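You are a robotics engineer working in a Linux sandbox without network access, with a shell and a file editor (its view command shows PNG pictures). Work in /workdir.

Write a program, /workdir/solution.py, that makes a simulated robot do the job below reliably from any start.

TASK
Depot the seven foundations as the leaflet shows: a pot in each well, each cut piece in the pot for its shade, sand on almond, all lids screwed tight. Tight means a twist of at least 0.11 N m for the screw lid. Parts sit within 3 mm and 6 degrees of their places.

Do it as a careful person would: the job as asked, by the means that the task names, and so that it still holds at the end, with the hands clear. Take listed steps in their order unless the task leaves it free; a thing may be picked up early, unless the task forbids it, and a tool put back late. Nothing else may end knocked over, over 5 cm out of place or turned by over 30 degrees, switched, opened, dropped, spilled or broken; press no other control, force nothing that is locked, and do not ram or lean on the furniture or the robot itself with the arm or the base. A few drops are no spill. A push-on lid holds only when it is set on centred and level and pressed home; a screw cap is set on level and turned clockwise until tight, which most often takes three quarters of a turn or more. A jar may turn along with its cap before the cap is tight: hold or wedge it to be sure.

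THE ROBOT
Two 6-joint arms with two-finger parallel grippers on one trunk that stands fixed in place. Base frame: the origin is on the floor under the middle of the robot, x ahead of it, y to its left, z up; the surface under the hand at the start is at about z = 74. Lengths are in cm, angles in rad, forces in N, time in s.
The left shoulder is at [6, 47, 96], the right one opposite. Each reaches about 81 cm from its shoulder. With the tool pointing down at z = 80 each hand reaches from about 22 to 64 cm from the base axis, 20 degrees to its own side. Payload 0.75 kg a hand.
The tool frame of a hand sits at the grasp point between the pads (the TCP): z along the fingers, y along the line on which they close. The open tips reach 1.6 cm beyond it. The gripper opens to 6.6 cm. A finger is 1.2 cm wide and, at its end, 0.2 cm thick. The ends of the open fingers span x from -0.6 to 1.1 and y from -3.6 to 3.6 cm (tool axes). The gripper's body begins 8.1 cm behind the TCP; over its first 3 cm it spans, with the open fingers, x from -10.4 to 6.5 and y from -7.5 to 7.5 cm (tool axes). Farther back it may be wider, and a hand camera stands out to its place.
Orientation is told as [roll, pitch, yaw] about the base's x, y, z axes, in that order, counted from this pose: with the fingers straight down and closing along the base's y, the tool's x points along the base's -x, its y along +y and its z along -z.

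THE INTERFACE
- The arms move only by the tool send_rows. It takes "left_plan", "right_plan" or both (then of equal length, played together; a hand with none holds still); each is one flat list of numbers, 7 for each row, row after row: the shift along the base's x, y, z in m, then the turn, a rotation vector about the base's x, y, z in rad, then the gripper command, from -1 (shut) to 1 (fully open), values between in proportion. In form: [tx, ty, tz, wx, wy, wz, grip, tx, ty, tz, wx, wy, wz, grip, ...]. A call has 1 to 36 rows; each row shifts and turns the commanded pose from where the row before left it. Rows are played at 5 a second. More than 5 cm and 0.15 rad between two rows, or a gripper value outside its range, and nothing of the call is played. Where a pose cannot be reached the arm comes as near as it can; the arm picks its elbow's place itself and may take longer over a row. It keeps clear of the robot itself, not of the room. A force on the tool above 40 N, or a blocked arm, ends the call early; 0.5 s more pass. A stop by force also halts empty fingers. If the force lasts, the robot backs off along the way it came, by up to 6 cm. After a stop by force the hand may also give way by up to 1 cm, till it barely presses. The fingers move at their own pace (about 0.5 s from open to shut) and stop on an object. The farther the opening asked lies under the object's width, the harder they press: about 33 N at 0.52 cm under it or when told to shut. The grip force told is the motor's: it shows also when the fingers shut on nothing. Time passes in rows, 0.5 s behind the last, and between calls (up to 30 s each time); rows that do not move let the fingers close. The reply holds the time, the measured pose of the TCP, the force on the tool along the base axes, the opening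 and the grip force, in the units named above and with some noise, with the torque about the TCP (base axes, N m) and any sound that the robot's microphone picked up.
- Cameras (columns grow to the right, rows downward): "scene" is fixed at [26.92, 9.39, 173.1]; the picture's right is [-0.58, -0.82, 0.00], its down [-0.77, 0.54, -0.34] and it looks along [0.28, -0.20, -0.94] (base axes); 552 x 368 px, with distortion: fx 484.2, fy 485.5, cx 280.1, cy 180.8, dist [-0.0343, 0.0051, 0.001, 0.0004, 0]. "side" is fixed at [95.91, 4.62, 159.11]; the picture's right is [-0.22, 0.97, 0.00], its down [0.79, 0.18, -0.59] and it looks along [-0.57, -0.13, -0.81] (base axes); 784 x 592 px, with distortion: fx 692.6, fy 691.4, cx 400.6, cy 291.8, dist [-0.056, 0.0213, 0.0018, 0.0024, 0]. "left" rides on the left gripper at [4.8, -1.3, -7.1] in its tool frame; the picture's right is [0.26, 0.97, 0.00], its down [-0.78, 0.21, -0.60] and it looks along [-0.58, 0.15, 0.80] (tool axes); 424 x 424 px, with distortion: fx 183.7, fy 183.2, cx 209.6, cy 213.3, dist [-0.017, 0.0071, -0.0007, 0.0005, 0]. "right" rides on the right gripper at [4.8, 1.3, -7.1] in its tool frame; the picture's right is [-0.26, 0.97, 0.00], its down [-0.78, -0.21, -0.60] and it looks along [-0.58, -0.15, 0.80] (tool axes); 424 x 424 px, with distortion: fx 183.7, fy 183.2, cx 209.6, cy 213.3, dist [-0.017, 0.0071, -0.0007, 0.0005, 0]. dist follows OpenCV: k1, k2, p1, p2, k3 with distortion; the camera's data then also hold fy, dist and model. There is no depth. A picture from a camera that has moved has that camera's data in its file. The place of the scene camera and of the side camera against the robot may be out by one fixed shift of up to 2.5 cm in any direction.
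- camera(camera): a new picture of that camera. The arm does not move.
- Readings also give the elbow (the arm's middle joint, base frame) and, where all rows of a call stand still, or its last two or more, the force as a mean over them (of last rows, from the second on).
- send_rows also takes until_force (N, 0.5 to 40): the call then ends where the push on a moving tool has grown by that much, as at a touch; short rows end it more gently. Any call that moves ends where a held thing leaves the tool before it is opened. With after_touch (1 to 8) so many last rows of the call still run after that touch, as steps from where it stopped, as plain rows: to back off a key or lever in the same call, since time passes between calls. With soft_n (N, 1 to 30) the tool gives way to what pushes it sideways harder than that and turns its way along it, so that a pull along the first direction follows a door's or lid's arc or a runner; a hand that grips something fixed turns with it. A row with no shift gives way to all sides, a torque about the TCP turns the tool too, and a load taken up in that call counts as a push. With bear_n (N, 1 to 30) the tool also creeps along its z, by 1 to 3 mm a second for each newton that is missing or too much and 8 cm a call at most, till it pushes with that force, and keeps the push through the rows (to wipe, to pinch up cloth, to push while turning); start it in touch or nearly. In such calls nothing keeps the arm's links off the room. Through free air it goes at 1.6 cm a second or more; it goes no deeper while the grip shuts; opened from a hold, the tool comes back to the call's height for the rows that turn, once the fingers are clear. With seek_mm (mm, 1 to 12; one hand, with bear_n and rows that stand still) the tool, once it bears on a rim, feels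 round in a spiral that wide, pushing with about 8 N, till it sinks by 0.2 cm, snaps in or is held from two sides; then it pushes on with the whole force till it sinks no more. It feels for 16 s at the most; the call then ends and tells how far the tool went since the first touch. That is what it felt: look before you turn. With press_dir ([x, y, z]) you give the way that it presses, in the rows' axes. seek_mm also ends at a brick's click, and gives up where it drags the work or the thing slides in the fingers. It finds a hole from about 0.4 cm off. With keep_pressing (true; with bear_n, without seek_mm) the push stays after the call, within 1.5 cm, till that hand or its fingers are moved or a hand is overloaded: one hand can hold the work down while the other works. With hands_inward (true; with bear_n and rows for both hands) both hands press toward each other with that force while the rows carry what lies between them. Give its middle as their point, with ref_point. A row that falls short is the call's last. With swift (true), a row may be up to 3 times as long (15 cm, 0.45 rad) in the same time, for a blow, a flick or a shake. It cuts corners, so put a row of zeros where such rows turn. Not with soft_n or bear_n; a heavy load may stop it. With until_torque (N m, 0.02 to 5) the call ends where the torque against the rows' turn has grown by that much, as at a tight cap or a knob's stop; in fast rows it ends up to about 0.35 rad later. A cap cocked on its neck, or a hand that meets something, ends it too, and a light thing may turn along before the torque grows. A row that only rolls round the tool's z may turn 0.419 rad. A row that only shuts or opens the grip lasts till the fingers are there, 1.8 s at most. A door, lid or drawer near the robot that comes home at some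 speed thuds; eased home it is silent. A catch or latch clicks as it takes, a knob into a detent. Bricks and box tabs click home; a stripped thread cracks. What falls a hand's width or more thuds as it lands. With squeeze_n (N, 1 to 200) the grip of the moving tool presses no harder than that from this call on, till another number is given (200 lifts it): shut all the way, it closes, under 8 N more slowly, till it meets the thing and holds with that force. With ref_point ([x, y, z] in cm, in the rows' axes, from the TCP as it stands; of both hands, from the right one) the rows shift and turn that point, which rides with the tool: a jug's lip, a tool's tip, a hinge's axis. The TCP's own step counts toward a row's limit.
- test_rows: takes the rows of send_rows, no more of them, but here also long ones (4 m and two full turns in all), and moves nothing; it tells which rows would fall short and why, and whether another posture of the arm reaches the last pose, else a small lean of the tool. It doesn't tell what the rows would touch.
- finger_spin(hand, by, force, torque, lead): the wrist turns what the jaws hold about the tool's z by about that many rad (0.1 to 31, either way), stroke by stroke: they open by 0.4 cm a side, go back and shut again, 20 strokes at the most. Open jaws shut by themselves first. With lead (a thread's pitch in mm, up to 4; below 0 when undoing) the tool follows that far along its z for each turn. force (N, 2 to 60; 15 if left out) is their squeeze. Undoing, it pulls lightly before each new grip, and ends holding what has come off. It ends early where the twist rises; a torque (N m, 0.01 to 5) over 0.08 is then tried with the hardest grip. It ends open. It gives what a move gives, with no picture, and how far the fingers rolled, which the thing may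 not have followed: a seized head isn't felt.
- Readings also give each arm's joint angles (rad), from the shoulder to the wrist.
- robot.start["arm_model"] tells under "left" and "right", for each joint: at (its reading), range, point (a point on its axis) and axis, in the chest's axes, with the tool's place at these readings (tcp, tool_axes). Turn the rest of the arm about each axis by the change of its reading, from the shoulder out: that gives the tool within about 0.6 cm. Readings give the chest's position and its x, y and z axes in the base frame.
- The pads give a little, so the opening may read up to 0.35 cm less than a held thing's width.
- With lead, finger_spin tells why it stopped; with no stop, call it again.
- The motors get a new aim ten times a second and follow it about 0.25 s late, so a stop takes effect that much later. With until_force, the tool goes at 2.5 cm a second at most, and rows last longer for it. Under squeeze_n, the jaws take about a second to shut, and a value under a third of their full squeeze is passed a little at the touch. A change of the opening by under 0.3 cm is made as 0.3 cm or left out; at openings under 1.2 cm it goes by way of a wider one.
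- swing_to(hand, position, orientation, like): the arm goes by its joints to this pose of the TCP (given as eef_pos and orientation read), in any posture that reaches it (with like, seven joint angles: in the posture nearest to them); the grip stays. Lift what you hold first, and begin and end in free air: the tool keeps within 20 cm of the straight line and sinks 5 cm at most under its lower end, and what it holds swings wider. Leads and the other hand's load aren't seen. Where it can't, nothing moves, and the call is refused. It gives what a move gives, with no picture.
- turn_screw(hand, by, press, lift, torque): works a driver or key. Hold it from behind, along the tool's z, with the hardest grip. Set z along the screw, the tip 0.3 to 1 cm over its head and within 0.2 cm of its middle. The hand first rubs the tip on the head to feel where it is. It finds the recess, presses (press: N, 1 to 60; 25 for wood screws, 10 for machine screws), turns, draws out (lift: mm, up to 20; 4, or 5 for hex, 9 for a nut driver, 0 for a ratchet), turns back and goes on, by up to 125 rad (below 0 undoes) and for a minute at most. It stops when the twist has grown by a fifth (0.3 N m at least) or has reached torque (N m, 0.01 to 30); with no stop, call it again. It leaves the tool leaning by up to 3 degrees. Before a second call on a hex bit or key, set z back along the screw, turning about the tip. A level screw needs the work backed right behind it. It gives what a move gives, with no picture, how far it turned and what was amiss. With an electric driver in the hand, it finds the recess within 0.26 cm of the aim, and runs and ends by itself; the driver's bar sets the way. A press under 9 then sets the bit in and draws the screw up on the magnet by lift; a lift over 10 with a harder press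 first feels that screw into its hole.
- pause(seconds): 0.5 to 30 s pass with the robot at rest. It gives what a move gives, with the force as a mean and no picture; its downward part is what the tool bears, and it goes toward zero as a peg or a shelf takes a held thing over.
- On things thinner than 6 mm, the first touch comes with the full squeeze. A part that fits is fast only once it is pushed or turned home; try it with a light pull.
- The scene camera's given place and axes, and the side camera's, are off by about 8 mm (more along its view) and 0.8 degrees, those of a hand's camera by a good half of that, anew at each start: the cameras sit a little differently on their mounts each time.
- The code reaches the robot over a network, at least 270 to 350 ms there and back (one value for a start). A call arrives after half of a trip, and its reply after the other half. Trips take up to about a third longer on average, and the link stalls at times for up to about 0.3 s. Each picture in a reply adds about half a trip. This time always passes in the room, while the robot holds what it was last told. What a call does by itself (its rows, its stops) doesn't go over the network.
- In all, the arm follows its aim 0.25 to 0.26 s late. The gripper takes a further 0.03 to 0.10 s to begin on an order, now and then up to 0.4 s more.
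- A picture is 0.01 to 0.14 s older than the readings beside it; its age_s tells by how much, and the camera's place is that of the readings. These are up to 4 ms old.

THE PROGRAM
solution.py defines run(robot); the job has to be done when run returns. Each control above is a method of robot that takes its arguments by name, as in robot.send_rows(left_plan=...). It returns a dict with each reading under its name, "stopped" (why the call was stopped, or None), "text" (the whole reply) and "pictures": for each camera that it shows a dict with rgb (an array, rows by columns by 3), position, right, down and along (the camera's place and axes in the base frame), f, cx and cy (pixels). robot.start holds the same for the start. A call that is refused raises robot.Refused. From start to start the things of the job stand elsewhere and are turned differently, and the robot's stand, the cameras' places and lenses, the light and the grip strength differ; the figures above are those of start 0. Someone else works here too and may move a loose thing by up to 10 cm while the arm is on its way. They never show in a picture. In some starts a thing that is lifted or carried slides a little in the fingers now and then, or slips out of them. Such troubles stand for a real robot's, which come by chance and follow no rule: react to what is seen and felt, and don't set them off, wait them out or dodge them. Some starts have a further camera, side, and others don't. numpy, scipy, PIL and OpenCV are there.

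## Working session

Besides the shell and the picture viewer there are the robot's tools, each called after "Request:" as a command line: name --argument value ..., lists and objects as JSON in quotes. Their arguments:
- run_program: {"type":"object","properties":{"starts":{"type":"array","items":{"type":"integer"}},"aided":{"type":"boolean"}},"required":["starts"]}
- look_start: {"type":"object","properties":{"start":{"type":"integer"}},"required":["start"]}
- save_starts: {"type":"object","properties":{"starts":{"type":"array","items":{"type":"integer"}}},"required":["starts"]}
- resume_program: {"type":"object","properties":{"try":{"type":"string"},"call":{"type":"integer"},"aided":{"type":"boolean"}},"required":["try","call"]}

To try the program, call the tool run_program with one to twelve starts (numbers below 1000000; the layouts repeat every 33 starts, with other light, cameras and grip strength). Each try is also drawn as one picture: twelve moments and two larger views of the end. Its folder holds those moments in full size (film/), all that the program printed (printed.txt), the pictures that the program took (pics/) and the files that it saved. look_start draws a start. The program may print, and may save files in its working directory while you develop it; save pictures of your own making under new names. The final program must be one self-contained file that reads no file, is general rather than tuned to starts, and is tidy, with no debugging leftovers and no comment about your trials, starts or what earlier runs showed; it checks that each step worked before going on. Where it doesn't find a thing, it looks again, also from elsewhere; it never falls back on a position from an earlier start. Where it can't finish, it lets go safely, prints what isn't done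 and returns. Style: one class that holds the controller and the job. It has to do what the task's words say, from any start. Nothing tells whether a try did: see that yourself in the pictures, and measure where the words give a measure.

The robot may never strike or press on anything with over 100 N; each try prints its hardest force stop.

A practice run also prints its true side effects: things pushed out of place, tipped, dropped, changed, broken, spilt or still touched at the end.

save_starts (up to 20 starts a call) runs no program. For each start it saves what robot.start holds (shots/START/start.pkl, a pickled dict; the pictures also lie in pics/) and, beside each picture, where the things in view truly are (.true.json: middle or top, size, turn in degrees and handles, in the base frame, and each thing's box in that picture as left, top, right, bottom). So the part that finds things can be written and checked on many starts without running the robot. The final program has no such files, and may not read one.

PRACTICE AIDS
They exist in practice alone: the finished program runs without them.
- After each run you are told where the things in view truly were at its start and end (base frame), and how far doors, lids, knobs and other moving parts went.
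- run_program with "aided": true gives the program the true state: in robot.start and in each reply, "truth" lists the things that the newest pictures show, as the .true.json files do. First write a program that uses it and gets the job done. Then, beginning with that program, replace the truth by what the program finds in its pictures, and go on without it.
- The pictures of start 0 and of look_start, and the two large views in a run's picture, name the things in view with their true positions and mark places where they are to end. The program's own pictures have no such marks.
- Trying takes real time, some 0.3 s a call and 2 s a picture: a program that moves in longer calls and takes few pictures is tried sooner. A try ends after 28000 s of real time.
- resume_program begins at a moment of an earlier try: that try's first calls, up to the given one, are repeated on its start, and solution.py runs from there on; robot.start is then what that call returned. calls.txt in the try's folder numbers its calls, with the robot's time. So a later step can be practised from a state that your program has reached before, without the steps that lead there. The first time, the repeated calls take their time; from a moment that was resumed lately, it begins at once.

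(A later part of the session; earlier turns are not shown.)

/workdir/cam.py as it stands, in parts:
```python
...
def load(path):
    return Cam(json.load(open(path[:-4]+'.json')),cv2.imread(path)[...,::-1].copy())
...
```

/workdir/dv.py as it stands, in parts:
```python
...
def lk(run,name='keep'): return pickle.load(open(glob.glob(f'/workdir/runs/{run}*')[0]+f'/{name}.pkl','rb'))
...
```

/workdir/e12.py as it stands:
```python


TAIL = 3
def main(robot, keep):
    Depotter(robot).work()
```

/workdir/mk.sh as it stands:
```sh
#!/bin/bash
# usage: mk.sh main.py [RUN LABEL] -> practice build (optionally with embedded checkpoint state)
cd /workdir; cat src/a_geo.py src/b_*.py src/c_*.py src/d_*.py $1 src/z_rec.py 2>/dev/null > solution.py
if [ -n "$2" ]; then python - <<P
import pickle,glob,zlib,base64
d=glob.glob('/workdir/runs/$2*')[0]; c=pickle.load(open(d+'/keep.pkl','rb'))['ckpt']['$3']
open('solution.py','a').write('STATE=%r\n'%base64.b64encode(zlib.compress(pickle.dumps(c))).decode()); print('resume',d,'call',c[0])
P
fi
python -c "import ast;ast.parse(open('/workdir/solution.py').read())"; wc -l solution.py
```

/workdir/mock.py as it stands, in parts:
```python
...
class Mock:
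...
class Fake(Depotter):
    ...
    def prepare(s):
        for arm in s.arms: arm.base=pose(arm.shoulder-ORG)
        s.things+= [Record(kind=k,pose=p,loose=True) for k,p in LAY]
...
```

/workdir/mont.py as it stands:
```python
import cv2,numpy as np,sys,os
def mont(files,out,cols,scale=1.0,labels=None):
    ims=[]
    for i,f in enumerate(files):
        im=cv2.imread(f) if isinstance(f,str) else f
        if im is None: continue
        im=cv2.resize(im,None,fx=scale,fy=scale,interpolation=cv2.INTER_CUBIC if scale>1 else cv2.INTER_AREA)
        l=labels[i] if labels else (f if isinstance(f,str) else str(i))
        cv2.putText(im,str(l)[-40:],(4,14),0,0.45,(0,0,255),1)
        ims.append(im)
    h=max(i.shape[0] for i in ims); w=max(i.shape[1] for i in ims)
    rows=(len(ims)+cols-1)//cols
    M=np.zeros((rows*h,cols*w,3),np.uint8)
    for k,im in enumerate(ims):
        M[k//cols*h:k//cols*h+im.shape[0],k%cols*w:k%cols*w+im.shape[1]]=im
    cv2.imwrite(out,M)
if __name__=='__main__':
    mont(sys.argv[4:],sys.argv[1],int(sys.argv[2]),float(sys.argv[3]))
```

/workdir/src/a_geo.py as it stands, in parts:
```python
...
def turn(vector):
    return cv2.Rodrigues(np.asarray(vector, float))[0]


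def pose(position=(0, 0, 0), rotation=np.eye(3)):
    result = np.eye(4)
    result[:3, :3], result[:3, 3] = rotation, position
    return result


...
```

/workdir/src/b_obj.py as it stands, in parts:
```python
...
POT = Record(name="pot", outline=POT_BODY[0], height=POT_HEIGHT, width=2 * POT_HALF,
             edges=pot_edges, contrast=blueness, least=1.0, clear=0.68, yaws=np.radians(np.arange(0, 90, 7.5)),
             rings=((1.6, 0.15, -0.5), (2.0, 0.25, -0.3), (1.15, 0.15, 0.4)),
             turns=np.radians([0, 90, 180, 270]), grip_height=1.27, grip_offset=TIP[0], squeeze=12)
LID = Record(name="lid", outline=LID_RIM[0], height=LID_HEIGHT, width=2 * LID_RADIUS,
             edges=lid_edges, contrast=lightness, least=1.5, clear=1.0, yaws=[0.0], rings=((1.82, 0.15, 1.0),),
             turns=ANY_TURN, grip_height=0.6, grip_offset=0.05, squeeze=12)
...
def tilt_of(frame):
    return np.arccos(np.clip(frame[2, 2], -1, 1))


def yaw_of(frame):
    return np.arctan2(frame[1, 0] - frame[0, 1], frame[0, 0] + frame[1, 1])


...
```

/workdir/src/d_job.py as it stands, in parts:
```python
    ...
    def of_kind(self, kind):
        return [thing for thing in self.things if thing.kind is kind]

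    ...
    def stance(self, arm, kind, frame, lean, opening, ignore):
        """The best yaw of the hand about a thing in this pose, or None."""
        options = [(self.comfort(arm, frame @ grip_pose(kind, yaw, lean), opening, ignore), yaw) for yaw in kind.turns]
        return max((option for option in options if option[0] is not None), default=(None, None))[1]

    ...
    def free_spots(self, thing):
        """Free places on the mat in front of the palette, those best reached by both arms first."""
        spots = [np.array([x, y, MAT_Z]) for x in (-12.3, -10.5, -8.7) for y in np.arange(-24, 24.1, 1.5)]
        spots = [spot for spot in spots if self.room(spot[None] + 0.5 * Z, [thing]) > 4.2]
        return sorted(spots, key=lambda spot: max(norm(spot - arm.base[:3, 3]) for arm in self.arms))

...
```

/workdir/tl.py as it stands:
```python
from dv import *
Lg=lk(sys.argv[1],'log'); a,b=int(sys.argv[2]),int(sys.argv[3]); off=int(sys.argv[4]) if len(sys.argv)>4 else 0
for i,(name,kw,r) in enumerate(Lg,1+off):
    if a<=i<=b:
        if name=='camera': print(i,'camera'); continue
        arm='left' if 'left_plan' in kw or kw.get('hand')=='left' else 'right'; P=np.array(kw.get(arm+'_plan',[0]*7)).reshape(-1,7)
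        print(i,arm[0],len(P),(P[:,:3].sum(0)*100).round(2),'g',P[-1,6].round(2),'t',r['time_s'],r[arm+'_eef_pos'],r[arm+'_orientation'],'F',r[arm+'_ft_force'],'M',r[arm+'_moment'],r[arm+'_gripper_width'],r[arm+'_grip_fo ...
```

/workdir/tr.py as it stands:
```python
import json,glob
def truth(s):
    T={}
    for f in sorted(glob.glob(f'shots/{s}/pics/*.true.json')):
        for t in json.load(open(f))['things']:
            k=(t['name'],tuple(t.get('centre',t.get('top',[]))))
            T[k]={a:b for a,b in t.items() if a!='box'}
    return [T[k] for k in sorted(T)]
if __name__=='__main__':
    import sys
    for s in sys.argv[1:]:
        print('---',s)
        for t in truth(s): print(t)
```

```bash
cd /workdir; (python mock.py 40 51 55 > /tmp/m1.txt 2>&1 &  python mock.py 62 76 87 94 > /tmp/m2.txt 2>&1; wait); cat /tmp/m1.txt /tmp/m2.txt | grep -v '^   [a-r]\|^      \|screwed' | awk '/^pick/{if($4>=24)print; next} /strokes/{if($3>=18)print; next} {print}' | cut -c1-150; ./mk.sh e12.py
```

```text
#### start 40 [48.  -5.5  0. ]
relay [-12.3   6.   74.8] 27.0
relay [-12.3   6.   74.8] None
pick pot left 24 [-5.1 26.  74.8] call 57
pick piece left 27 [ 9.6 10.  81. ] call 104
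pick piece right 33 [ 9.6  5.  81. ] call 112
pick piece right 24 [ 9.6  0.  81. ] call 121
[(True, 1, True, True), (True, 1, True, True), (True, 1, True, True), (True, 1, True, True), (True, 1, True, True), (True, 2, True, True)]
#### calls 366 pics 94 s 721.6 cpu 18
#### start 51 [48.  -5.5  0. ]
relay [-8.7  4.5 74.8] None
pick pot left 24 [-15.6  27.6  74.6] call 47
pick piece left 27 [ 9.6 10.  81. ] call 93
pick piece right 33 [ 9.6  5.  81. ] call 101
pick piece right 24 [ 9.6  0.  81. ] call 110
[(True, 1, True, True), (True, 1, True, True), (True, 1, True, True), (True, 1, True, True), (True, 1, True, True), (True, 2, True, True)]
#### calls 355 pics 91 s 699.1 cpu 17
#### start 55 [ 53.  -15.5   0. ]
relay [-12.3  15.   74.8] None
pick pot left 27 [ 7.4 22.6 74.7] call 37
relay [-8.7 19.5 74.8] None
pick piece right 36 [ 9.6 10.  81. ] call 81
pick piece right 27 [ 9.6  5.  81. ] call 89
   strokes right 18 0.8999999999999999 call 139
CLOSE -0.03 [  0.95 -22.74  77.01] move pick
[(False, 0, False, False), (True, 1, True, True), (True, 1, True, True), (True, 1, True, True), (True, 1, True, True), (True, 2, True, True)]
#### calls 299 pics 80 s 578.9 cpu 19
#### start 62 [43.  -5.5  0. ]
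relay [-12.3   6.   74.8] 29.999999999999996
pick piece left 24 [ 9.6  5.  81. ] call 100
relay [-12.3   6.   74.8] 27.0
[(True, 1, True, True), (True, 1, True, True), (True, 1, True, True), (True, 1, True, True), (True, 1, True, True), (True, 2, True, True)]
#### calls 346 pics 93 s 682.0 cpu 24
#### start 76 [48.  -5.5  0. ]
relay [-12.3   6.   74.8] None
pick pot left 24 [12.6 30.1 74.4] call 47
pick piece left 27 [ 9.6 10.  81. ] call 92
pick piece right 33 [ 9.6  5.  81. ] call 100
pick piece right 24 [ 9.6  0.  81. ] call 109
[(True, 1, True, True), (True, 1, True, True), (True, 1, True, True), (True, 1, True, True), (True, 1, True, True), (True, 2, True, True)]
#### calls 354 pics 91 s 685.2 cpu 17
#### start 87 [ 48.  -15.5   0. ]
relay [-12.3  15.   74.8] None
relay [-12.3  15.   74.8] None
pick pot left 24 [16.5 31.3 73.9] call 47
relay [-12.3  15.   74.8] 36.0
pick piece right 33 [ 9.6 15.  81. ] call 104
pick piece right 24 [ 9.6 10.  81. ] call 113
   strokes left 21 0.8999999999999999 call 171
[(True, 1, True, True), (True, 1, True, True), (True, 1, True, True), (True, 1, True, True), (True, 1, True, True), (True, 2, True, True)]
#### calls 369 pics 97 s 727.9 cpu 19
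#### start 94 [ 48.  -10.5   0. ]
relay [-12.3  10.5  74.8] 42.0
pick pot left 30 [13.6 28.3 74.5] call 37
pick piece left 27 [ 9.6 15.  81. ] call 85
pick piece right 33 [ 9.6 10.  81. ] call 93
pick piece right 24 [ 9.6  5.  81. ] call 102
pick lid right 24 [-15.6  -5.8  74.7] call 142
CLOSE 0.1 [  1.81 -22.9   77.07] move pick
   strokes right 18 0.8999999999999999 call 190
[(True, 1, True, True), (True, 1, True, True), (True, 1, True, True), (True, 1, True, True), (True, 1, True, True), (True, 2, True, True)]
#### calls 349 pics 91 s 690.1 cpu 17
1368 solution.py
```

```bash
cd /workdir; grep -n -A14 'start 55' /tmp/m1.txt | head -5; sed -n '/start 55/,/pick piece/p' /tmp/m1.txt | grep '^pick\|^relay'; cat > t34.py <<'E'
from mock import *
import collections
A=pickle.load(open('all_truth.pkl','rb')); print(collections.Counter(tuple(v[0][:2]) for v in A.values()))
r=Mock(); d=Fake(r)
for org in sorted({tuple(v[0]) for v in A.values()}):
    for arm in d.arms: arm.base=pose(arm.shoulder-org)
    row=[]
    for w in d.wells[:4]:
        row.append([next((round(np.degrees(l)) for l in np.radians(np.arange(0,70,3)) if d.stance(arm,POT,w.pose,l,4.4,[]) is not None),None) for arm in d.arms])
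    print(org,row)
E
python t34.py
```

```text
348:#### start 55 [ 53.  -15.5   0. ]
349-pick pot right 0 [-14.9  -3.5  74.8] call 0
350-   grip 3.5500000000000003 1 [ 0.   -0.01  0.  ]
351-   inserted [-0.    0.01 -0.2   0.    0.   -0.  ]
352-   neck 1 1 [0. 0.]
pick pot right 0 [-14.9  -3.5  74.8] call 0
pick pot right 0 [-10.4  11.2  74.7] call 13
pick pot right 0 [-17.   18.3  74.4] call 25
relay [-12.3  15.   74.8] None
pick pot left 27 [ 7.4 22.6 74.7] call 37
pick pot right 0 [-12.3  15.   74.8] call 46
relay [-8.7 19.5 74.8] None
pick pot left 15 [-6.9 36.1 74. ] call 59
pick pot right 15 [-8.7 19.5 74.8] call 68
pick piece right 36 [ 9.6 10.  81. ] call 81
Counter({(np.float64(48.0), np.float64(-5.5)): 22, (np.float64(48.0), np.float64(-10.5)): 7, (np.float64(48.0), np.float64(-15.5)): 2, (np.float64(53.0), np.float64(-15.5)): 1, (np.float64(43.0), np.float64(-5.5)): 1})
(np.float64(43.0), np.float64(-5.5), np.float64(0.0)) [[0, 36], [0, 18], [12, 0], [30, 0]]
(np.float64(48.0), np.float64(-15.5), np.float64(0.0)) [[18, 21], [36, 0], [None, 0], [None, 0]]
(np.float64(48.0), np.float64(-10.5), np.float64(0.0)) [[6, 33], [21, 15], [42, 0], [None, 0]]
(np.float64(48.0), np.float64(-5.5), np.float64(0.0)) [[0, None], [9, 30], [24, 12], [None, 0]]
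(np.float64(53.0), np.float64(-15.5), np.float64(0.0)) [[36, 36], [None, 15], [None, 0], [None, 0]]
```

```bash
cd /workdir; cat > t35.py <<'E'
from mock import *
import mock
LL=pickle.load(open('lay.pkl','rb')); mock.ORG,L=LL[55]; mock.LAY=[({'pot':POT,'lid':LID}[k],p) for k,p in L]
r=Mock(); d=Fake(r); d.prepare()
for t in d.of_kind(POT):
    print(t.pose[:3,3],round(np.degrees(yaw_of(t.pose))),round(np.degrees(tilt_of(t.pose))),[round(np.degrees(l)) for l in np.radians(np.arange(0,70,3)) if d.stance(d.left,POT,t.pose,l,5,[t]) is not None])
for arm in d.arms: print([round(np.degrees(l)) for l in np.radians(np.arange(0,70,3)) if d.stance(arm,POT,d.wells[0].pose,l,4.4,[]) is not None])
t=max(d.of_kind(POT),key=lambda t:t.pose[0,3]); d.things=[x for x in d.things if x.kind is not POT or x is t]
for s in d.free_spots(t)[:24:3]: print(s,[[round(np.degrees(l)) for l in np.radians(np.arange(0,70,3)) if d.stance(arm,POT,pose(s,turn(np.pi/4*Z)),l,5,[t]) is not None] for arm in d.arms])
E
python t35.py
```

```text
[ 7.45 22.63 74.72] 42 0 [27, 30, 33, 36, 39, 42, 45, 57, 60, 63]
[-10.42  11.22  74.7 ] 0 0 [18, 21, 24, 27, 30, 33, 36, 39, 42, 45, 48, 51, 54, 57, 60, 63]
[-14.87  -3.49  74.78] 69 0 []
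[-16.95  18.31  74.41] 32 12 [0, 3, 6, 9, 12, 15, 18, 21, 24, 27, 30, 33, 36, 39, 42, 45, 48, 51, 54, 57, 60, 63, 66]
[-6.86 36.09 74.01] 84 0 [0, 3, 6, 9, 12, 15, 18, 21, 24, 27, 30, 33, 36, 39, 42, 45, 48, 51, 54, 57, 60, 63]
[13.95 25.99 74.43] 88 17 []
[36, 39, 42, 45, 48, 51, 54, 57, 60, 63]
[36, 39, 42, 45, 48, 51]
[-12.3  15.   74.8] [[3, 6, 9, 12, 15, 18, 21, 24, 27, 30, 33, 36, 54, 57, 60], [0, 3, 6, 9, 12, 15, 18, 21, 24, 27, 30, 33, 36, 39, 42, 54, 57, 60]]
[-12.3  13.5  74.8] [[6, 9, 12, 15, 18, 21, 24, 27, 30, 33, 36, 54, 57, 60, 63], [0, 3, 6, 9, 12, 15, 18, 21, 24, 27, 30, 33, 36, 39, 42, 45, 48, 51, 54]]
[-8.7 15.  74.8] [[9, 12, 15, 18, 21, 24, 27, 30, 33, 36, 57], [6, 9, 12, 15, 18, 21, 24, 27, 30, 33, 54, 57]]
[-8.7 16.5 74.8] [[6, 9, 12, 15, 18, 21, 24, 27, 30, 33, 54], [9, 12, 15, 18, 21, 24, 27, 30, 33, 36, 57]]
[-8.7 13.5 74.8] [[12, 15, 18, 21, 24, 27, 30, 33, 36, 57, 60, 63], [3, 6, 9, 12, 15, 18, 21, 24, 27, 30, 33]]
[-8.7 18.  74.8] [[3, 6, 9, 12, 15, 18, 21, 24, 27, 30, 33], [12, 15, 18, 21, 24, 27, 30, 33, 36, 57]]
[-8.7 12.  74.8] [[15, 18, 21, 24, 27, 30, 33, 36, 39, 57, 60, 63], [0, 3, 6, 9, 12, 15, 18, 21, 24, 27, 30, 33]]
[-8.7 19.5 74.8] [[0, 3, 6, 9, 12, 15, 18, 21, 24, 27, 30, 33, 36], [15, 18, 21, 24, 27, 30, 33, 36, 39, 57, 60, 63]]
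```

Request:
run_program --starts '[34,40,51,62,76,87,94,55]' --aided true

```text
start 34: the program ran to its end; ended at 1132 s after 586 calls; force stops 0; side effects: none; picture: runs/020_start34/film.png
truly, at the start (base frame, cm): square pot middle [38.2, 28.5, 75.2], turned 169.0 degrees; square pot middle [55.5, 17.5, 76.0], turned -122.0 degrees; square pot middle [64.1, 27.9, 75.2], turned -36.0 degrees; square pot middle [36.1, -6.5, 76.0], turned -145.0 degrees; square pot middle [33.3, 6.4, 76.0], turned 92.0 degrees; square pot middle [31.2, -26.2, 75.6], turned 103.0 degrees; cut cocoa piece middle [57.6, 9.5, 81.6], turned -90.0 degrees; cut chestnut piece middle [57.6, 4.5, 81.5], turned -90.0 degrees; cut amber piece middle [57.6, -0.5, 81.5], turned -90.0 degrees; cut toffee piece middle [57.6, -5.5, 81.5], turned -90.0 degrees; cut honey piece middle [57.6, -10.5, 81.5], turned -90.0 degrees; cut almond piece middle [57.6, -15.5, 81.5], turned -90.0 degrees; cut sand piece middle [57.6, -20.5, 81.5], turned -90.0 degrees; screw lid middle [60.1, -33.1, 75.1], turned 7.0 degrees; screw lid middle [49.1, -28.1, 75.3], turned 61.0 degrees; screw lid middle [43.2, -29.8, 75.3], turned -90.0 degrees
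truly, at the end (base frame, cm): square pot middle [48.1, 10.3, 76.4], turned 179.0 degrees; square pot middle [48.1, -2.2, 76.4], turned 179.0 degrees; square pot middle [48.1, 4.1, 76.4], turned -1.0 degrees; square pot middle [48.0, -16.0, 77.1], turned -149.0 degrees; square pot middle [48.1, -8.5, 76.4], turned -1.0 degrees; square pot middle [48.1, -21.1, 76.4], turned 0.0 degrees; cut cocoa piece middle [48.3, 10.1, 76.2], turned -105.0 degrees; cut chestnut piece middle [48.0, 4.3, 76.2], turned -93.0 degrees; cut amber piece middle [48.2, -2.3, 76.2], turned -91.0 degrees; cut toffee piece middle [48.2, -8.3, 76.6], turned -31.0 degrees; cut honey piece middle [48.0, -15.8, 76.9], turned -68.0 degrees; cut almond piece middle [48.0, -21.1, 76.2], turned -91.0 degrees; cut sand piece middle [47.7, -21.0, 77.1], turned 15.0 degrees; screw lid middle [41.1, -20.1, 75.3], turned 171.0 degrees; screw lid middle [48.1, -2.2, 77.5], turned 74.0 degrees; screw lid middle [48.1, -8.5, 77.5], turned -78.0 degrees
   screwed 0.89 -0.019802429419797818 2 call 585
[(True, 1, True, True), (True, 1, True, True), (True, 1, True, True), (True, 1, True, True), (True, 1, True, True), (True, 2, True, True)]

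start 40: the program ran to its end; ended at 1377 s after 687 calls; force stops 2, the hardest at 48 N; side effects: none; picture: runs/020_start40/film.png
truly, at the start (base frame, cm): square pot middle [44.7, 31.1, 75.2], turned -70.0 degrees; square pot middle [42.9, 20.5, 76.0], turned 157.0 degrees; square pot middle [57.1, 20.1, 76.0], turned 165.0 degrees; square pot middle [33.4, 23.0, 75.9], turned -5.0 degrees; square pot middle [38.8, 12.4, 76.0], turned -21.0 degrees; square pot middle [32.1, 6.5, 75.8], turned -136.0 degrees; cut cocoa piece middle [57.6, 9.5, 81.6], turned -90.0 degrees; cut chestnut piece middle [57.6, 4.5, 81.5], turned -90.0 degrees; cut amber piece middle [57.6, -0.5, 81.5], turned -90.0 degrees; cut toffee piece middle [57.6, -5.5, 81.5], turned -90.0 degrees; cut honey piece middle [57.6, -10.5, 81.5], turned -90.0 degrees; cut almond piece middle [57.6, -15.5, 81.5], turned -90.0 degrees; cut sand piece middle [57.6, -20.5, 81.5], turned -90.0 degrees; screw lid middle [56.3, -26.3, 75.3], turned -81.0 degrees; screw lid middle [50.0, -29.8, 75.3], turned -90.0 degrees; screw lid middle [43.0, -28.8, 75.3], turned 14.0 degrees
truly, at the end (base frame, cm): square pot middle [45.7, 9.3, 77.7], turned -52.0 degrees; square pot middle [48.3, -2.5, 76.4], turned 178.0 degrees; square pot middle [48.2, -8.8, 76.4], turned 89.0 degrees; square pot middle [48.3, 3.8, 76.4], turned -179.0 degrees; square pot middle [48.2, -15.1, 76.4], turned -92.0 degrees; square pot middle [48.1, -21.4, 76.4], turned 177.0 degrees; cut cocoa piece middle [45.1, 8.9, 77.3], turned 148.0 degrees; cut chestnut piece middle [48.5, 3.5, 76.2], turned 168.0 degrees; cut amber piece middle [48.5, -2.2, 76.2], turned -105.0 degrees; cut toffee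 piece middle [48.3, -8.4, 76.2], turned -92.0 degrees; cut honey piece middle [48.4, -14.9, 76.2], turned -74.0 degrees; cut almond piece middle [48.4, -21.1, 76.2], turned -99.0 degrees; cut sand piece middle [48.4, -21.2, 77.1], turned -153.0 degrees; screw lid middle [48.3, 3.8, 77.5], turned -160.0 degrees; screw lid middle [48.2, -15.1, 77.5], turned -62.0 degrees; screw lid middle [48.3, -2.5, 77.5], turned 26.0 degrees
   screwed 0.8 0.0015722518518401785 2 call 686
[(True, 1, True, False), (True, 1, True, False), (True, 1, True, True), (True, 1, True, True), (True, 1, True, True), (True, 2, True, True)]

start 51: the program ran to its end; ended at 997 s after 494 calls; force stops 0; side effects: none; picture: runs/020_start51/film.png
truly, at the start (base frame, cm): square pot middle [32.1, 22.2, 75.8], turned -13.0 degrees; square pot middle [57.4, 17.7, 76.0], turned -27.0 degrees; square pot middle [64.7, 26.6, 75.2], turned 126.0 degrees; square pot middle [37.9, -9.7, 76.0], turned -157.0 degrees; square pot middle [31.5, 9.5, 75.7], turned -151.0 degrees; square pot middle [47.8, 29.5, 75.2], turned -119.0 degrees; cut cocoa piece middle [57.6, 9.5, 81.6], turned -90.0 degrees; cut chestnut piece middle [57.6, 4.5, 81.5], turned -90.0 degrees; cut amber piece middle [57.6, -0.5, 81.5], turned -90.0 degrees; cut toffee piece middle [57.6, -5.5, 81.5], turned -90.0 degrees; cut honey piece middle [57.6, -10.5, 81.5], turned -90.0 degrees; cut almond piece middle [57.6, -15.5, 81.5], turned -90.0 degrees; cut sand piece middle [57.6, -20.5, 81.5], turned -90.0 degrees; screw lid middle [32.1, -20.6, 75.1], turned -17.0 degrees; screw lid middle [50.0, -29.8, 75.3], turned -90.0 degrees; screw lid middle [43.2, -29.8, 75.3], turned -90.0 degrees
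truly, at the end (base frame, cm): square pot middle [48.1, -2.4, 76.4], turned 90.0 degrees; square pot middle [48.0, -8.7, 76.4], turned 0.0 degrees; square pot middle [48.0, 3.9, 76.4], turned 88.0 degrees; square pot middle [48.0, -21.3, 76.4], turned 178.0 degrees; square pot middle [48.0, -15.0, 76.4], turned 88.0 degrees; square pot middle [48.0, 10.2, 76.4], turned -92.0 degrees; cut cocoa piece middle [48.2, 10.2, 76.2], turned -106.0 degrees; cut chestnut piece middle [48.2, 3.8, 76.2], turned -93.0 degrees; cut amber piece middle [57.6, -0.5, 81.5], turned -90.0 degrees; cut toffee piece middle [57.6, -5.5, 81.5], turned -90.0 degrees; cut honey piece middle [48.4, -15.2, 76.2], turned -76.0 degrees; cut almond piece middle [48.4, -21.1, 76.2], turned -94.0 degrees; cut sand piece middle [48.3, -21.0, 77.1], turned -98.0 degrees; screw lid middle [48.0, 3.9, 77.5], turned -106.0 degrees; screw lid middle [50.0, -29.8, 75.3], turned -90.0 degrees; screw lid middle [48.0, -21.3, 77.5], turned -91.0 degrees
   screwed 0.76 -0.03459139995844396 2 call 493
[(True, 1, True, True), (True, 1, True, True), (True, 0, False, False), (True, 0, False, False), (True, 1, True, True), (True, 2, True, True)]

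start 62: the program ran to its end; ended at 1043 s after 567 calls; force stops 44, the hardest at 125 N; side effects: depot board is still touched; picture: runs/020_start62/film.png
truly, at the start (base frame, cm): square pot middle [59.8, 30.2, 75.2], turned -179.0 degrees; square pot middle [29.6, 6.9, 76.0], turned 152.0 degrees; square pot middle [32.6, 16.5, 76.0], turned 5.0 degrees; square pot middle [30.4, 29.8, 75.2], turned 115.0 degrees; square pot middle [27.4, -5.5, 75.9], turned 153.0 degrees; square pot middle [43.3, 31.5, 75.2], turned -48.0 degrees; cut cocoa piece middle [52.6, 9.5, 81.6], turned -90.0 degrees; cut chestnut piece middle [52.6, 4.5, 81.5], turned -90.0 degrees; cut amber piece middle [52.6, -0.5, 81.5], turned -90.0 degrees; cut toffee piece middle [52.6, -5.5, 81.5], turned -90.0 degrees; cut honey piece middle [52.6, -10.5, 81.5], turned -90.0 degrees; cut almond piece middle [52.6, -15.5, 81.5], turned -90.0 degrees; cut sand piece middle [52.6, -20.5, 81.5], turned -90.0 degrees; screw lid middle [33.8, -40.8, 74.5], turned 3.0 degrees; screw lid middle [43.8, -32.1, 75.3], turned 90.0 degrees; screw lid middle [38.2, -29.8, 75.3], turned -90.0 degrees
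truly, at the end (base frame, cm): square pot middle [60.9, 30.8, 75.2], turned 177.0 degrees; square pot middle [30.4, 19.1, 76.0], turned 147.0 degrees; square pot middle [35.2, 28.7, 76.0], turned -5.0 degrees; square pot middle [33.0, 37.1, 75.2], turned 80.0 degrees; square pot middle [25.6, 7.8, 75.7], turned 171.0 degrees; square pot middle [43.8, 35.5, 75.2], turned -21.0 degrees; cut cocoa piece middle [53.7, 18.4, 81.6], turned -100.0 degrees; cut chestnut piece middle [52.9, 13.5, 81.5], turned -100.0 degrees; cut amber piece middle [52.1, 8.6, 81.5], turned -100.0 degrees; cut toffee piece middle [51.2, 3.6, 81.5], turned -100.0 degrees; cut honey piece middle [50.4, -1.3, 81.5], turned -100.0 degrees; cut almond piece middle [49.6, -6.2, 81.5], turned -100.0 degrees; cut sand piece middle [48.7, -11.1, 81.5], turned -100.0 degrees; screw lid middle [34.7, -41.3, 74.5], turned 33.0 degrees; screw lid middle [38.1, -21.1, 75.3], turned 80.0 degrees; screw lid middle [32.9, -17.9, 75.3], turned -100.0 degrees
== checkpoint pieces 566
[(False, 0, False, False), (False, 0, False, False), (False, 0, False, False), (False, 0, False, False), (False, 0, False, False), (False, 0, False, False)]

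start 76: the program ran to its end; ended at 1259 s after 608 calls; force stops 0; side effects: none; picture: runs/020_start76/film.png
truly, at the start (base frame, cm): square pot middle [39.6, 28.5, 75.2], turned -157.0 degrees; square pot middle [38.9, 19.6, 76.0], turned -165.0 degrees; square pot middle [31.5, 4.9, 75.7], turned 44.0 degrees; square pot middle [51.2, 30.0, 75.2], turned -2.0 degrees; square pot middle [60.5, 24.7, 75.6], turned 58.0 degrees; square pot middle [35.3, -4.2, 76.0], turned 168.0 degrees; cut cocoa piece middle [57.6, 9.5, 81.6], turned -90.0 degrees; cut chestnut piece middle [57.6, 4.5, 81.5], turned -90.0 degrees; cut amber piece middle [57.6, -0.5, 81.5], turned -90.0 degrees; cut toffee piece middle [57.6, -5.5, 81.5], turned -90.0 degrees; cut honey piece middle [57.6, -10.5, 81.5], turned -90.0 degrees; cut almond piece middle [57.6, -15.5, 81.5], turned -90.0 degrees; cut sand piece middle [57.6, -20.5, 81.5], turned -90.0 degrees; screw lid middle [59.0, -27.6, 75.3], turned -179.0 degrees; screw lid middle [50.7, -31.4, 75.3], turned 25.0 degrees; screw lid middle [43.2, -29.8, 75.3], turned -90.0 degrees
truly, at the end (base frame, cm): square pot middle [48.0, -2.3, 76.4], turned 179.0 degrees; square pot middle [48.0, -14.9, 76.4], turned -180.0 degrees; square pot middle [48.0, -21.2, 76.4], turned 0.0 degrees; square pot middle [48.1, 4.0, 76.4], turned -2.0 degrees; square pot middle [48.0, -8.6, 76.4], turned 0.0 degrees; square pot middle [52.7, -21.3, 76.5], turned 119.0 degrees; cut cocoa piece middle [57.6, 9.5, 81.6], turned -90.0 degrees; cut chestnut piece middle [48.4, 4.3, 76.2], turned -106.0 degrees; cut amber piece middle [48.2, -2.6, 76.2], turned -93.0 degrees; cut toffee piece middle [47.7, -8.4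, 76.2], turned -88.0 degrees; cut honey piece middle [48.1, -14.9, 76.2], turned -91.0 degrees; cut almond piece middle [47.9, -21.2, 76.2], turned -90.0 degrees; cut sand piece middle [48.0, -21.2, 77.1], turned 30.0 degrees; screw lid middle [59.0, -27.6, 75.3], turned -179.0 degrees; screw lid middle [50.7, -31.4, 75.3], turned 25.0 degrees; screw lid middle [43.2, -29.8, 75.3], turned -90.0 degrees
found lid [ 11.  -22.1  74.8] 0 1.28 0.72
[(False, 0, False, False), (True, 1, True, True), (True, 1, True, True), (True, 1, True, True), (True, 1, False, False), (True, 2, False, False)]

start 87: the program ran to its end; ended at 966 s after 473 calls; force stops 0; side effects: none; picture: runs/020_start87/film.png
truly, at the start (base frame, cm): square pot middle [53.3, 8.8, 76.0], turned -116.0 degrees; square pot middle [53.2, 18.5, 75.2], turned -107.0 degrees; square pot middle [37.6, -14.2, 76.0], turned -123.0 degrees; square pot middle [64.3, 15.7, 75.2], turned 74.0 degrees; square pot middle [38.8, 16.5, 75.2], turned 75.0 degrees; square pot middle [38.8, 0.4, 76.0], turned 99.0 degrees; cut cocoa piece middle [57.6, -0.5, 81.6], turned -90.0 degrees; cut chestnut piece middle [57.6, -5.5, 81.5], turned -90.0 degrees; cut amber piece middle [57.6, -10.5, 81.5], turned -90.0 degrees; cut toffee piece middle [57.6, -15.5, 81.5], turned -90.0 degrees; cut honey piece middle [57.6, -20.5, 81.5], turned -90.0 degrees; cut almond piece middle [57.6, -25.5, 81.5], turned -90.0 degrees; cut sand piece middle [57.6, -30.5, 81.5], turned -90.0 degrees; screw lid middle [43.7, -50.2, 74.5], turned 135.0 degrees; screw lid middle [50.0, -39.8, 75.3], turned -90.0 degrees; screw lid middle [43.2, -39.8, 75.3], turned -90.0 degrees
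truly, at the end (base frame, cm): square pot middle [48.0, -18.8, 76.4], turned 180.0 degrees; square pot middle [48.1, 0.1, 76.4], turned -90.0 degrees; square pot middle [48.0, -31.3, 76.4], turned 178.0 degrees; square pot middle [48.0, -12.5, 76.4], turned 0.0 degrees; square pot middle [53.0, -19.5, 76.0], turned -171.0 degrees; square pot middle [48.0, -25.1, 76.4], turned 180.0 degrees; cut cocoa piece middle [48.2, -0.1, 76.2], turned -90.0 degrees; cut chestnut piece middle [52.7, -19.4, 75.3], turned -58.0 degrees; cut amber piece middle [57.6, -10.5, 81.5], turned -95.0 degrees; cut toffee piece middle [57.6, -15.5, 81.5], turned -92.0 degrees; cut honey piece middle [57.6, -20.6, 81.5], turned -89.0 degrees; cut almond piece middle [48.2, -31.3, 76.2], turned -79.0 degrees; cut sand piece middle [48.2, -31.3, 77.1], turned -79.0 degrees; screw lid middle [43.7, -50.2, 74.5], turned 135.0 degrees; screw lid middle [48.0, -31.3, 77.5], turned -78.0 degrees; screw lid middle [43.2, -39.8, 75.3], turned -90.0 degrees
   screwed 0.86 -0.005604757650033321 2 call 472
[(True, 1, True, True), (True, 1, True, False), (True, 0, False, False), (True, 0, False, False), (True, 0, False, False), (True, 2, True, True)]

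start 94: the program ran to its end; ended at 943 s after 472 calls; force stops 0; side effects: none; picture: runs/020_start94/film.png
truly, at the start (base frame, cm): square pot middle [37.5, -9.8, 76.0], turned 158.0 degrees; square pot middle [41.6, 23.4, 75.2], turned -1.0 degrees; square pot middle [61.6, 18.0, 75.7], turned 30.0 degrees; square pot middle [32.1, 18.6, 75.7], turned -80.0 degrees; square pot middle [30.1, 11.9, 75.2], turned -80.0 degrees; square pot middle [30.6, -6.2, 75.6], turned -48.0 degrees; cut cocoa piece middle [57.6, 4.5, 81.6], turned -90.0 degrees; cut chestnut piece middle [57.6, -0.5, 81.5], turned -90.0 degrees; cut amber piece middle [57.6, -5.5, 81.5], turned -90.0 degrees; cut toffee piece middle [57.6, -10.5, 81.5], turned -90.0 degrees; cut honey piece middle [57.6, -15.5, 81.5], turned -90.0 degrees; cut almond piece middle [57.6, -20.5, 81.5], turned -90.0 degrees; cut sand piece middle [57.6, -25.5, 81.5], turned -90.0 degrees; screw lid middle [38.8, -43.7, 74.5], turned 14.0 degrees; screw lid middle [50.0, -33.6, 75.3], turned 0.0 degrees; screw lid middle [43.2, -34.8, 75.3], turned -90.0 degrees
truly, at the end (base frame, cm): square pot middle [47.9, -26.2, 76.4], turned 88.0 degrees; square pot middle [47.9, 5.4, 76.4], turned 0.0 degrees; square pot middle [48.0, -7.3, 76.4], turned -180.0 degrees; square pot middle [48.0, -1.0, 76.4], turned -92.0 degrees; square pot middle [47.9, -13.6, 76.4], turned 90.0 degrees; square pot middle [47.9, -19.9, 76.4], turned -92.0 degrees; cut cocoa piece middle [48.0, 5.3, 76.2], turned -90.0 degrees; cut chestnut piece middle [48.2, -1.0, 76.2], turned -86.0 degrees; cut amber piece middle [57.6, -5.5, 81.5], turned -90.0 degrees; cut toffee piece middle [57.6, -10.5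, 81.5], turned -90.0 degrees; cut honey piece middle [47.8, -19.9, 76.2], turned -92.0 degrees; cut almond piece middle [47.9, -26.4, 76.2], turned -92.0 degrees; cut sand piece middle [47.8, -26.6, 77.1], turned -108.0 degrees; screw lid middle [38.8, -43.7, 74.5], turned 14.0 degrees; screw lid middle [47.9, -19.9, 77.5], turned 18.0 degrees; screw lid middle [47.9, -26.2, 77.5], turned -78.0 degrees
   screwed 0.84 -0.06163977214208671 2 call 471
[(True, 1, False, False), (True, 1, True, True), (True, 0, False, False), (True, 0, False, False), (True, 1, True, True), (True, 2, True, True)]

start 55: the program ran to its end; ended at 995 s after 524 calls; force stops 0; side effects: none; picture: runs/020_start55/film.png
truly, at the start (base frame, cm): square pot middle [46.1, 20.5, 75.2], turned 5.0 degrees; square pot middle [60.3, 7.2, 76.0], turned 132.0 degrees; square pot middle [42.5, -4.3, 76.0], turned 90.0 degrees; square pot middle [67.1, 10.4, 75.7], turned -92.0 degrees; square pot middle [38.1, -19.0, 76.0], turned -21.0 degrees; square pot middle [35.8, 2.8, 75.6], turned -146.0 degrees; cut cocoa piece middle [62.6, -0.5, 81.6], turned -90.0 degrees; cut chestnut piece middle [62.6, -5.5, 81.5], turned -90.0 degrees; cut amber piece middle [62.6, -10.5, 81.5], turned -90.0 degrees; cut toffee piece middle [62.6, -15.5, 81.5], turned -90.0 degrees; cut honey piece middle [62.6, -20.5, 81.5], turned -90.0 degrees; cut almond piece middle [62.6, -25.5, 81.5], turned -90.0 degrees; cut sand piece middle [62.6, -30.5, 81.5], turned -90.0 degrees; screw lid middle [66.2, -47.5, 74.5], turned -124.0 degrees; screw lid middle [53.9, -38.4, 75.3], turned -179.0 degrees; screw lid middle [48.2, -39.8, 75.3], turned -90.0 degrees
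truly, at the end (base frame, cm): square pot middle [53.1, -6.1, 76.4], turned -92.0 degrees; square pot middle [53.1, -12.4, 76.4], turned 88.0 degrees; square pot middle [53.1, -25.0, 76.4], turned -1.0 degrees; square pot middle [67.2, 10.4, 75.6], turned -90.0 degrees; square pot middle [53.1, -31.3, 76.4], turned -92.0 degrees; square pot middle [53.1, -18.7, 76.4], turned 178.0 degrees; cut cocoa piece middle [62.6, -0.5, 81.6], turned -90.0 degrees; cut chestnut piece middle [53.1, -6.1, 76.2], turned -78.0 degrees; cut amber piece middle [53.4, -12.1, 76.2], turned -80.0 degrees; cut toffee piece middle [53.4, -18.7, 76.2], turned -99.0 degrees; cut honey piece middle [53.0, -25.0, 76.2], turned -91.0 degrees; cut almond piece middle [53.1, -31.2, 76.2], turned -92.0 degrees; cut sand piece middle [53.0, -31.4, 77.1], turned -94.0 degrees; screw lid middle [53.1, -31.3, 77.5], turned -112.0 degrees; screw lid middle [53.1, -18.7, 77.5], turned -144.0 degrees; screw lid middle [53.1, -25.0, 77.5], turned -74.0 degrees
   screwed 0.87 0.0747531517878457 2 call 523
[(False, 0, False, False), (True, 1, True, True), (True, 1, True, True), (True, 1, True, True), (True, 1, True, True), (True, 2, True, True)]
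```

```bash
cd /workdir
head -40 runs/020_start62/out.txt | cut -c1-220
```

```text
left fingers 112 1.0 | 197 0.89; 247 0.88; 301 0.89; 318 0.93; 107 0.86; 61 0.92; 89 0.91; 245 0.89
right fingers 112 1.0 | 227 0.88; 253 0.88; 299 0.88; 277 0.81; 98 0.71; 46 0.66; 73 0.78; 265 0.89
found pot [-10.4  21.9  74.8] 0 1.66 0.73
found pot [-13.4  12.5  74.8] 0 1.48 0.77
found pot [-15.1   0.1  74.8] 23 1.36 0.6
found pot [16.9 35.7 74. ] 0 1.02 0.67
found pot [-12.7  35.4  74.1] 0 0.89 0.63
found pot [ 0.5 37.2 73.9] 0 0.79 0.65
found lid [  0.1 -36.2  74.1] 0 1.84 0.85
found lid [ -9.2 -35.4  73.9] 0 1.77 0.82
found lid [  0.8 -26.6  74.7] 0 1.67 0.69
found lid [  9.1 -26.8  74.7] 0 1.64 0.69
found lid [-11.5 -14.   74.8] 0 1.47 0.68
found lid [ -4.8 -24.2  74.8] 0 1.28 0.63
== checkpoint ready 35
pick pot right 0 [-15.1   0.1  74.8] call 35
   sight 1.54 [ 0.06 -0.02  0.08] 175
LOST pot  [-15.93   0.4   79.42] call 38
search pot right
found pot [-15.1  -0.   74.8] 23 1.45 0.77
pick pot right 0 [-15.1  -0.   74.8] call 48
   sight 1.55 [0.07 0.06 0.  ] 183
LOST pot  [-16.08   0.2   79.67] call 51
search pot right
found pot [-15.1   0.   74.8] 23 1.46 0.78
pick pot right 0 [-15.1   0.   74.8] call 61
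   sight 1.5 [0.09 0.06 0.02] 185
LOST pot  [-16.16   0.15  79.57] call 64
search pot right
found pot [-15.1   0.   74.8] 23 1.45 0.78
pick pot right 0 [-15.1   0.   74.8] call 74
   sight 1.46 [0.06 0.06 0.05] 188
LOST pot  [-16.51  -0.03  79.45] call 77
search pot right
found pot [-15.1  -0.   74.8] 23 1.45 0.78
pick pot right 0 [-15.1  -0.   74.8] call 87
   sight 1.44 [0.08 0.08 0.01] 185
LOST pot  [-16.56  -0.18  79.48] call 90
search pot right
found pot [-15.1   0.   74.8] 23 1.41 0.75
```

View /workdir/runs/020_start62/film.png

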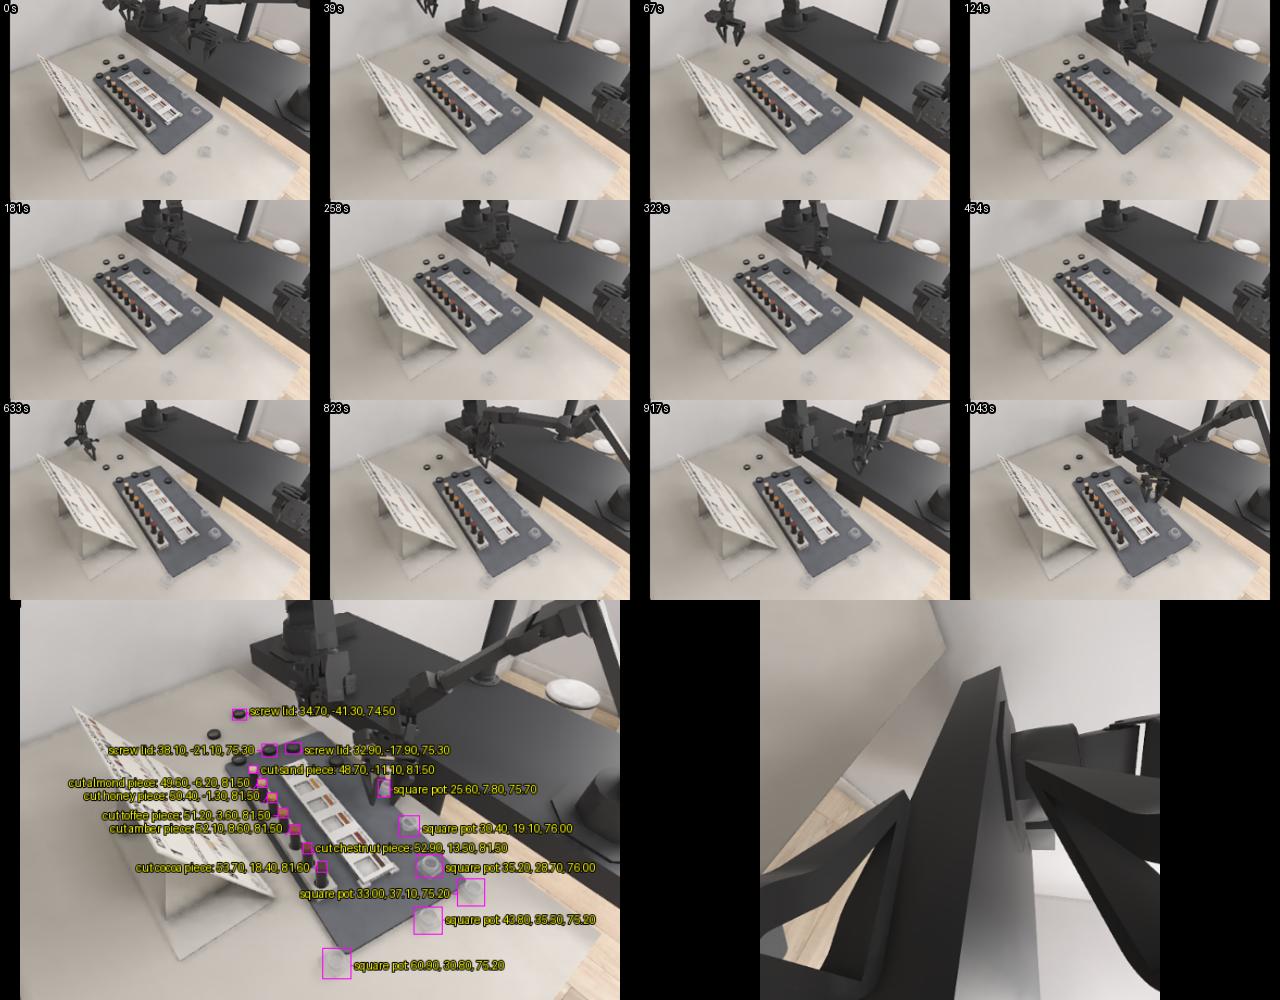

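```bash
cd /workdir; python tl.py 020_start62 35 41 | cut -c1-220; grep -n 'STOP' runs/020_start62/out.txt | head -3 | cut -c1-250; n=$(grep -n 'STOP' runs/020_start62/out.txt | head -1 | cut -d: -f1); sed -n "$((n-14)),$((n+6))p" runs/020_start62/out.txt | cut -c1-200; python - <<'E'
from dv import *
K=lk('020_start62'); T=K['truth']; T=T['things'] if isinstance(T,dict) else T
print([ (t['centre'],t['yaw'],t['tilt']) for t in T if 'pot' in t['name']])
E
```

```text
35 camera
36 r 14 [-13.39  13.06  -4.95] g 0.97 t 82.4 [27.21, -5.26, 81.05] [-0.375, -0.151, 1.134] F [-2.7, -5.8, 1.1] M [0.18, -0.03, 0.1] 6.61 0.1 
37 camera
38 r 5 [ 0.12 -0.52 -4.08] g 0.52 t 84.1 [27.34, -5.24, 79.16] [-0.365, -0.175, 1.119] F [1.3, 1.7, 3.5] M [-0.14, 0.1, -0.14] 5.01 0.1 
39 r 1 [0. 0. 0.] g 0.76 t 85.1 [27.39, -5.34, 79.03] [-0.367, -0.176, 1.119] F [0.2, 3.4, 2.7] M [-0.15, 0.14, -0.2] 5.8 0.0 
40 r 7 [0.11 0.54 6.93] g 0.76 t 87.3 [27.35, -5.41, 84.39] [-0.37, -0.161, 1.117] F [0.7, -0.7, -4.4] M [0.16, -0.04, 0.12] 5.8 0.0 
41 r 9 [-2.94 -5.7   6.09] g 1.0 t 89.9 [24.48, -10.54, 90.95] [-0.002, 0.025, 1.063] F [1.7, 3.1, -2.7] M [0.14, -0.13, 0.05] 6.61 0.0 
91:      STOPPED stopped in row 17 (right hand): the force on the tool passed its limit at 49 N (the readings are from after the stop); the commanded pose is now the measured one 6.61
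92:      STOPPED stopped in row 13 (right hand): the arm was blocked; the commanded pose is now the measured one 6.61
95:      STOPPED stopped in row 11 (right hand): the force on the tool passed its limit at 50 N (the readings are from after the stop); the commanded pose is now the measured one 6.61
   sight 1.42 [ 0.09  0.03 -0.04] 150
LOST pot  [-22.6   -3.84  84.96] call 194
search pot right
found pot [-15.1   0.   74.8] 21 0.87 0.77
pick pot right 0 [-15.1   0.   74.8] call 204
   sight -0.03 [-0.97 -0.8  -0.29] 100
LOST pot  [-24.71 -25.55  86.05] call 206
search pot right
found pot [-15.2   0.1  74.8] 22 1.47 0.63
pick pot right 0 [-15.2   0.1  74.8] call 217
   sight -0.03 [-0.96 -0.8  -0.28] 13
LOST pot  [  9.23 -33.45 103.83] call 219
search pot right
search pot right
      STOPPED stopped in row 17 (right hand): the force on the tool passed its limit at 49 N (the readings are from after the stop); the commanded pose is now the measured one 6.61
      STOPPED stopped in row 13 (right hand): the arm was blocked; the commanded pose is now the measured one 6.61
search pot right
search pot right
      STOPPED stopped in row 11 (right hand): the force on the tool passed its limit at 50 N (the readings are from after the stop); the commanded pose is now the measured one 6.61
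search pot left
found pot [-15.1  -0.   74.8] 23 1.5 0.73
[([59.8, 30.2, 75.2], -179.0, 0), ([29.6, 6.9, 76.0], 152.0, 0), ([32.6, 16.5, 76.0], 5.0, 0), ([30.4, 29.8, 75.2], 115.0, 0), ([27.4, -5.5, 75.9], 153.0, 23), ([43.3, 31.5, 75.2], -48.0, 0)]
```

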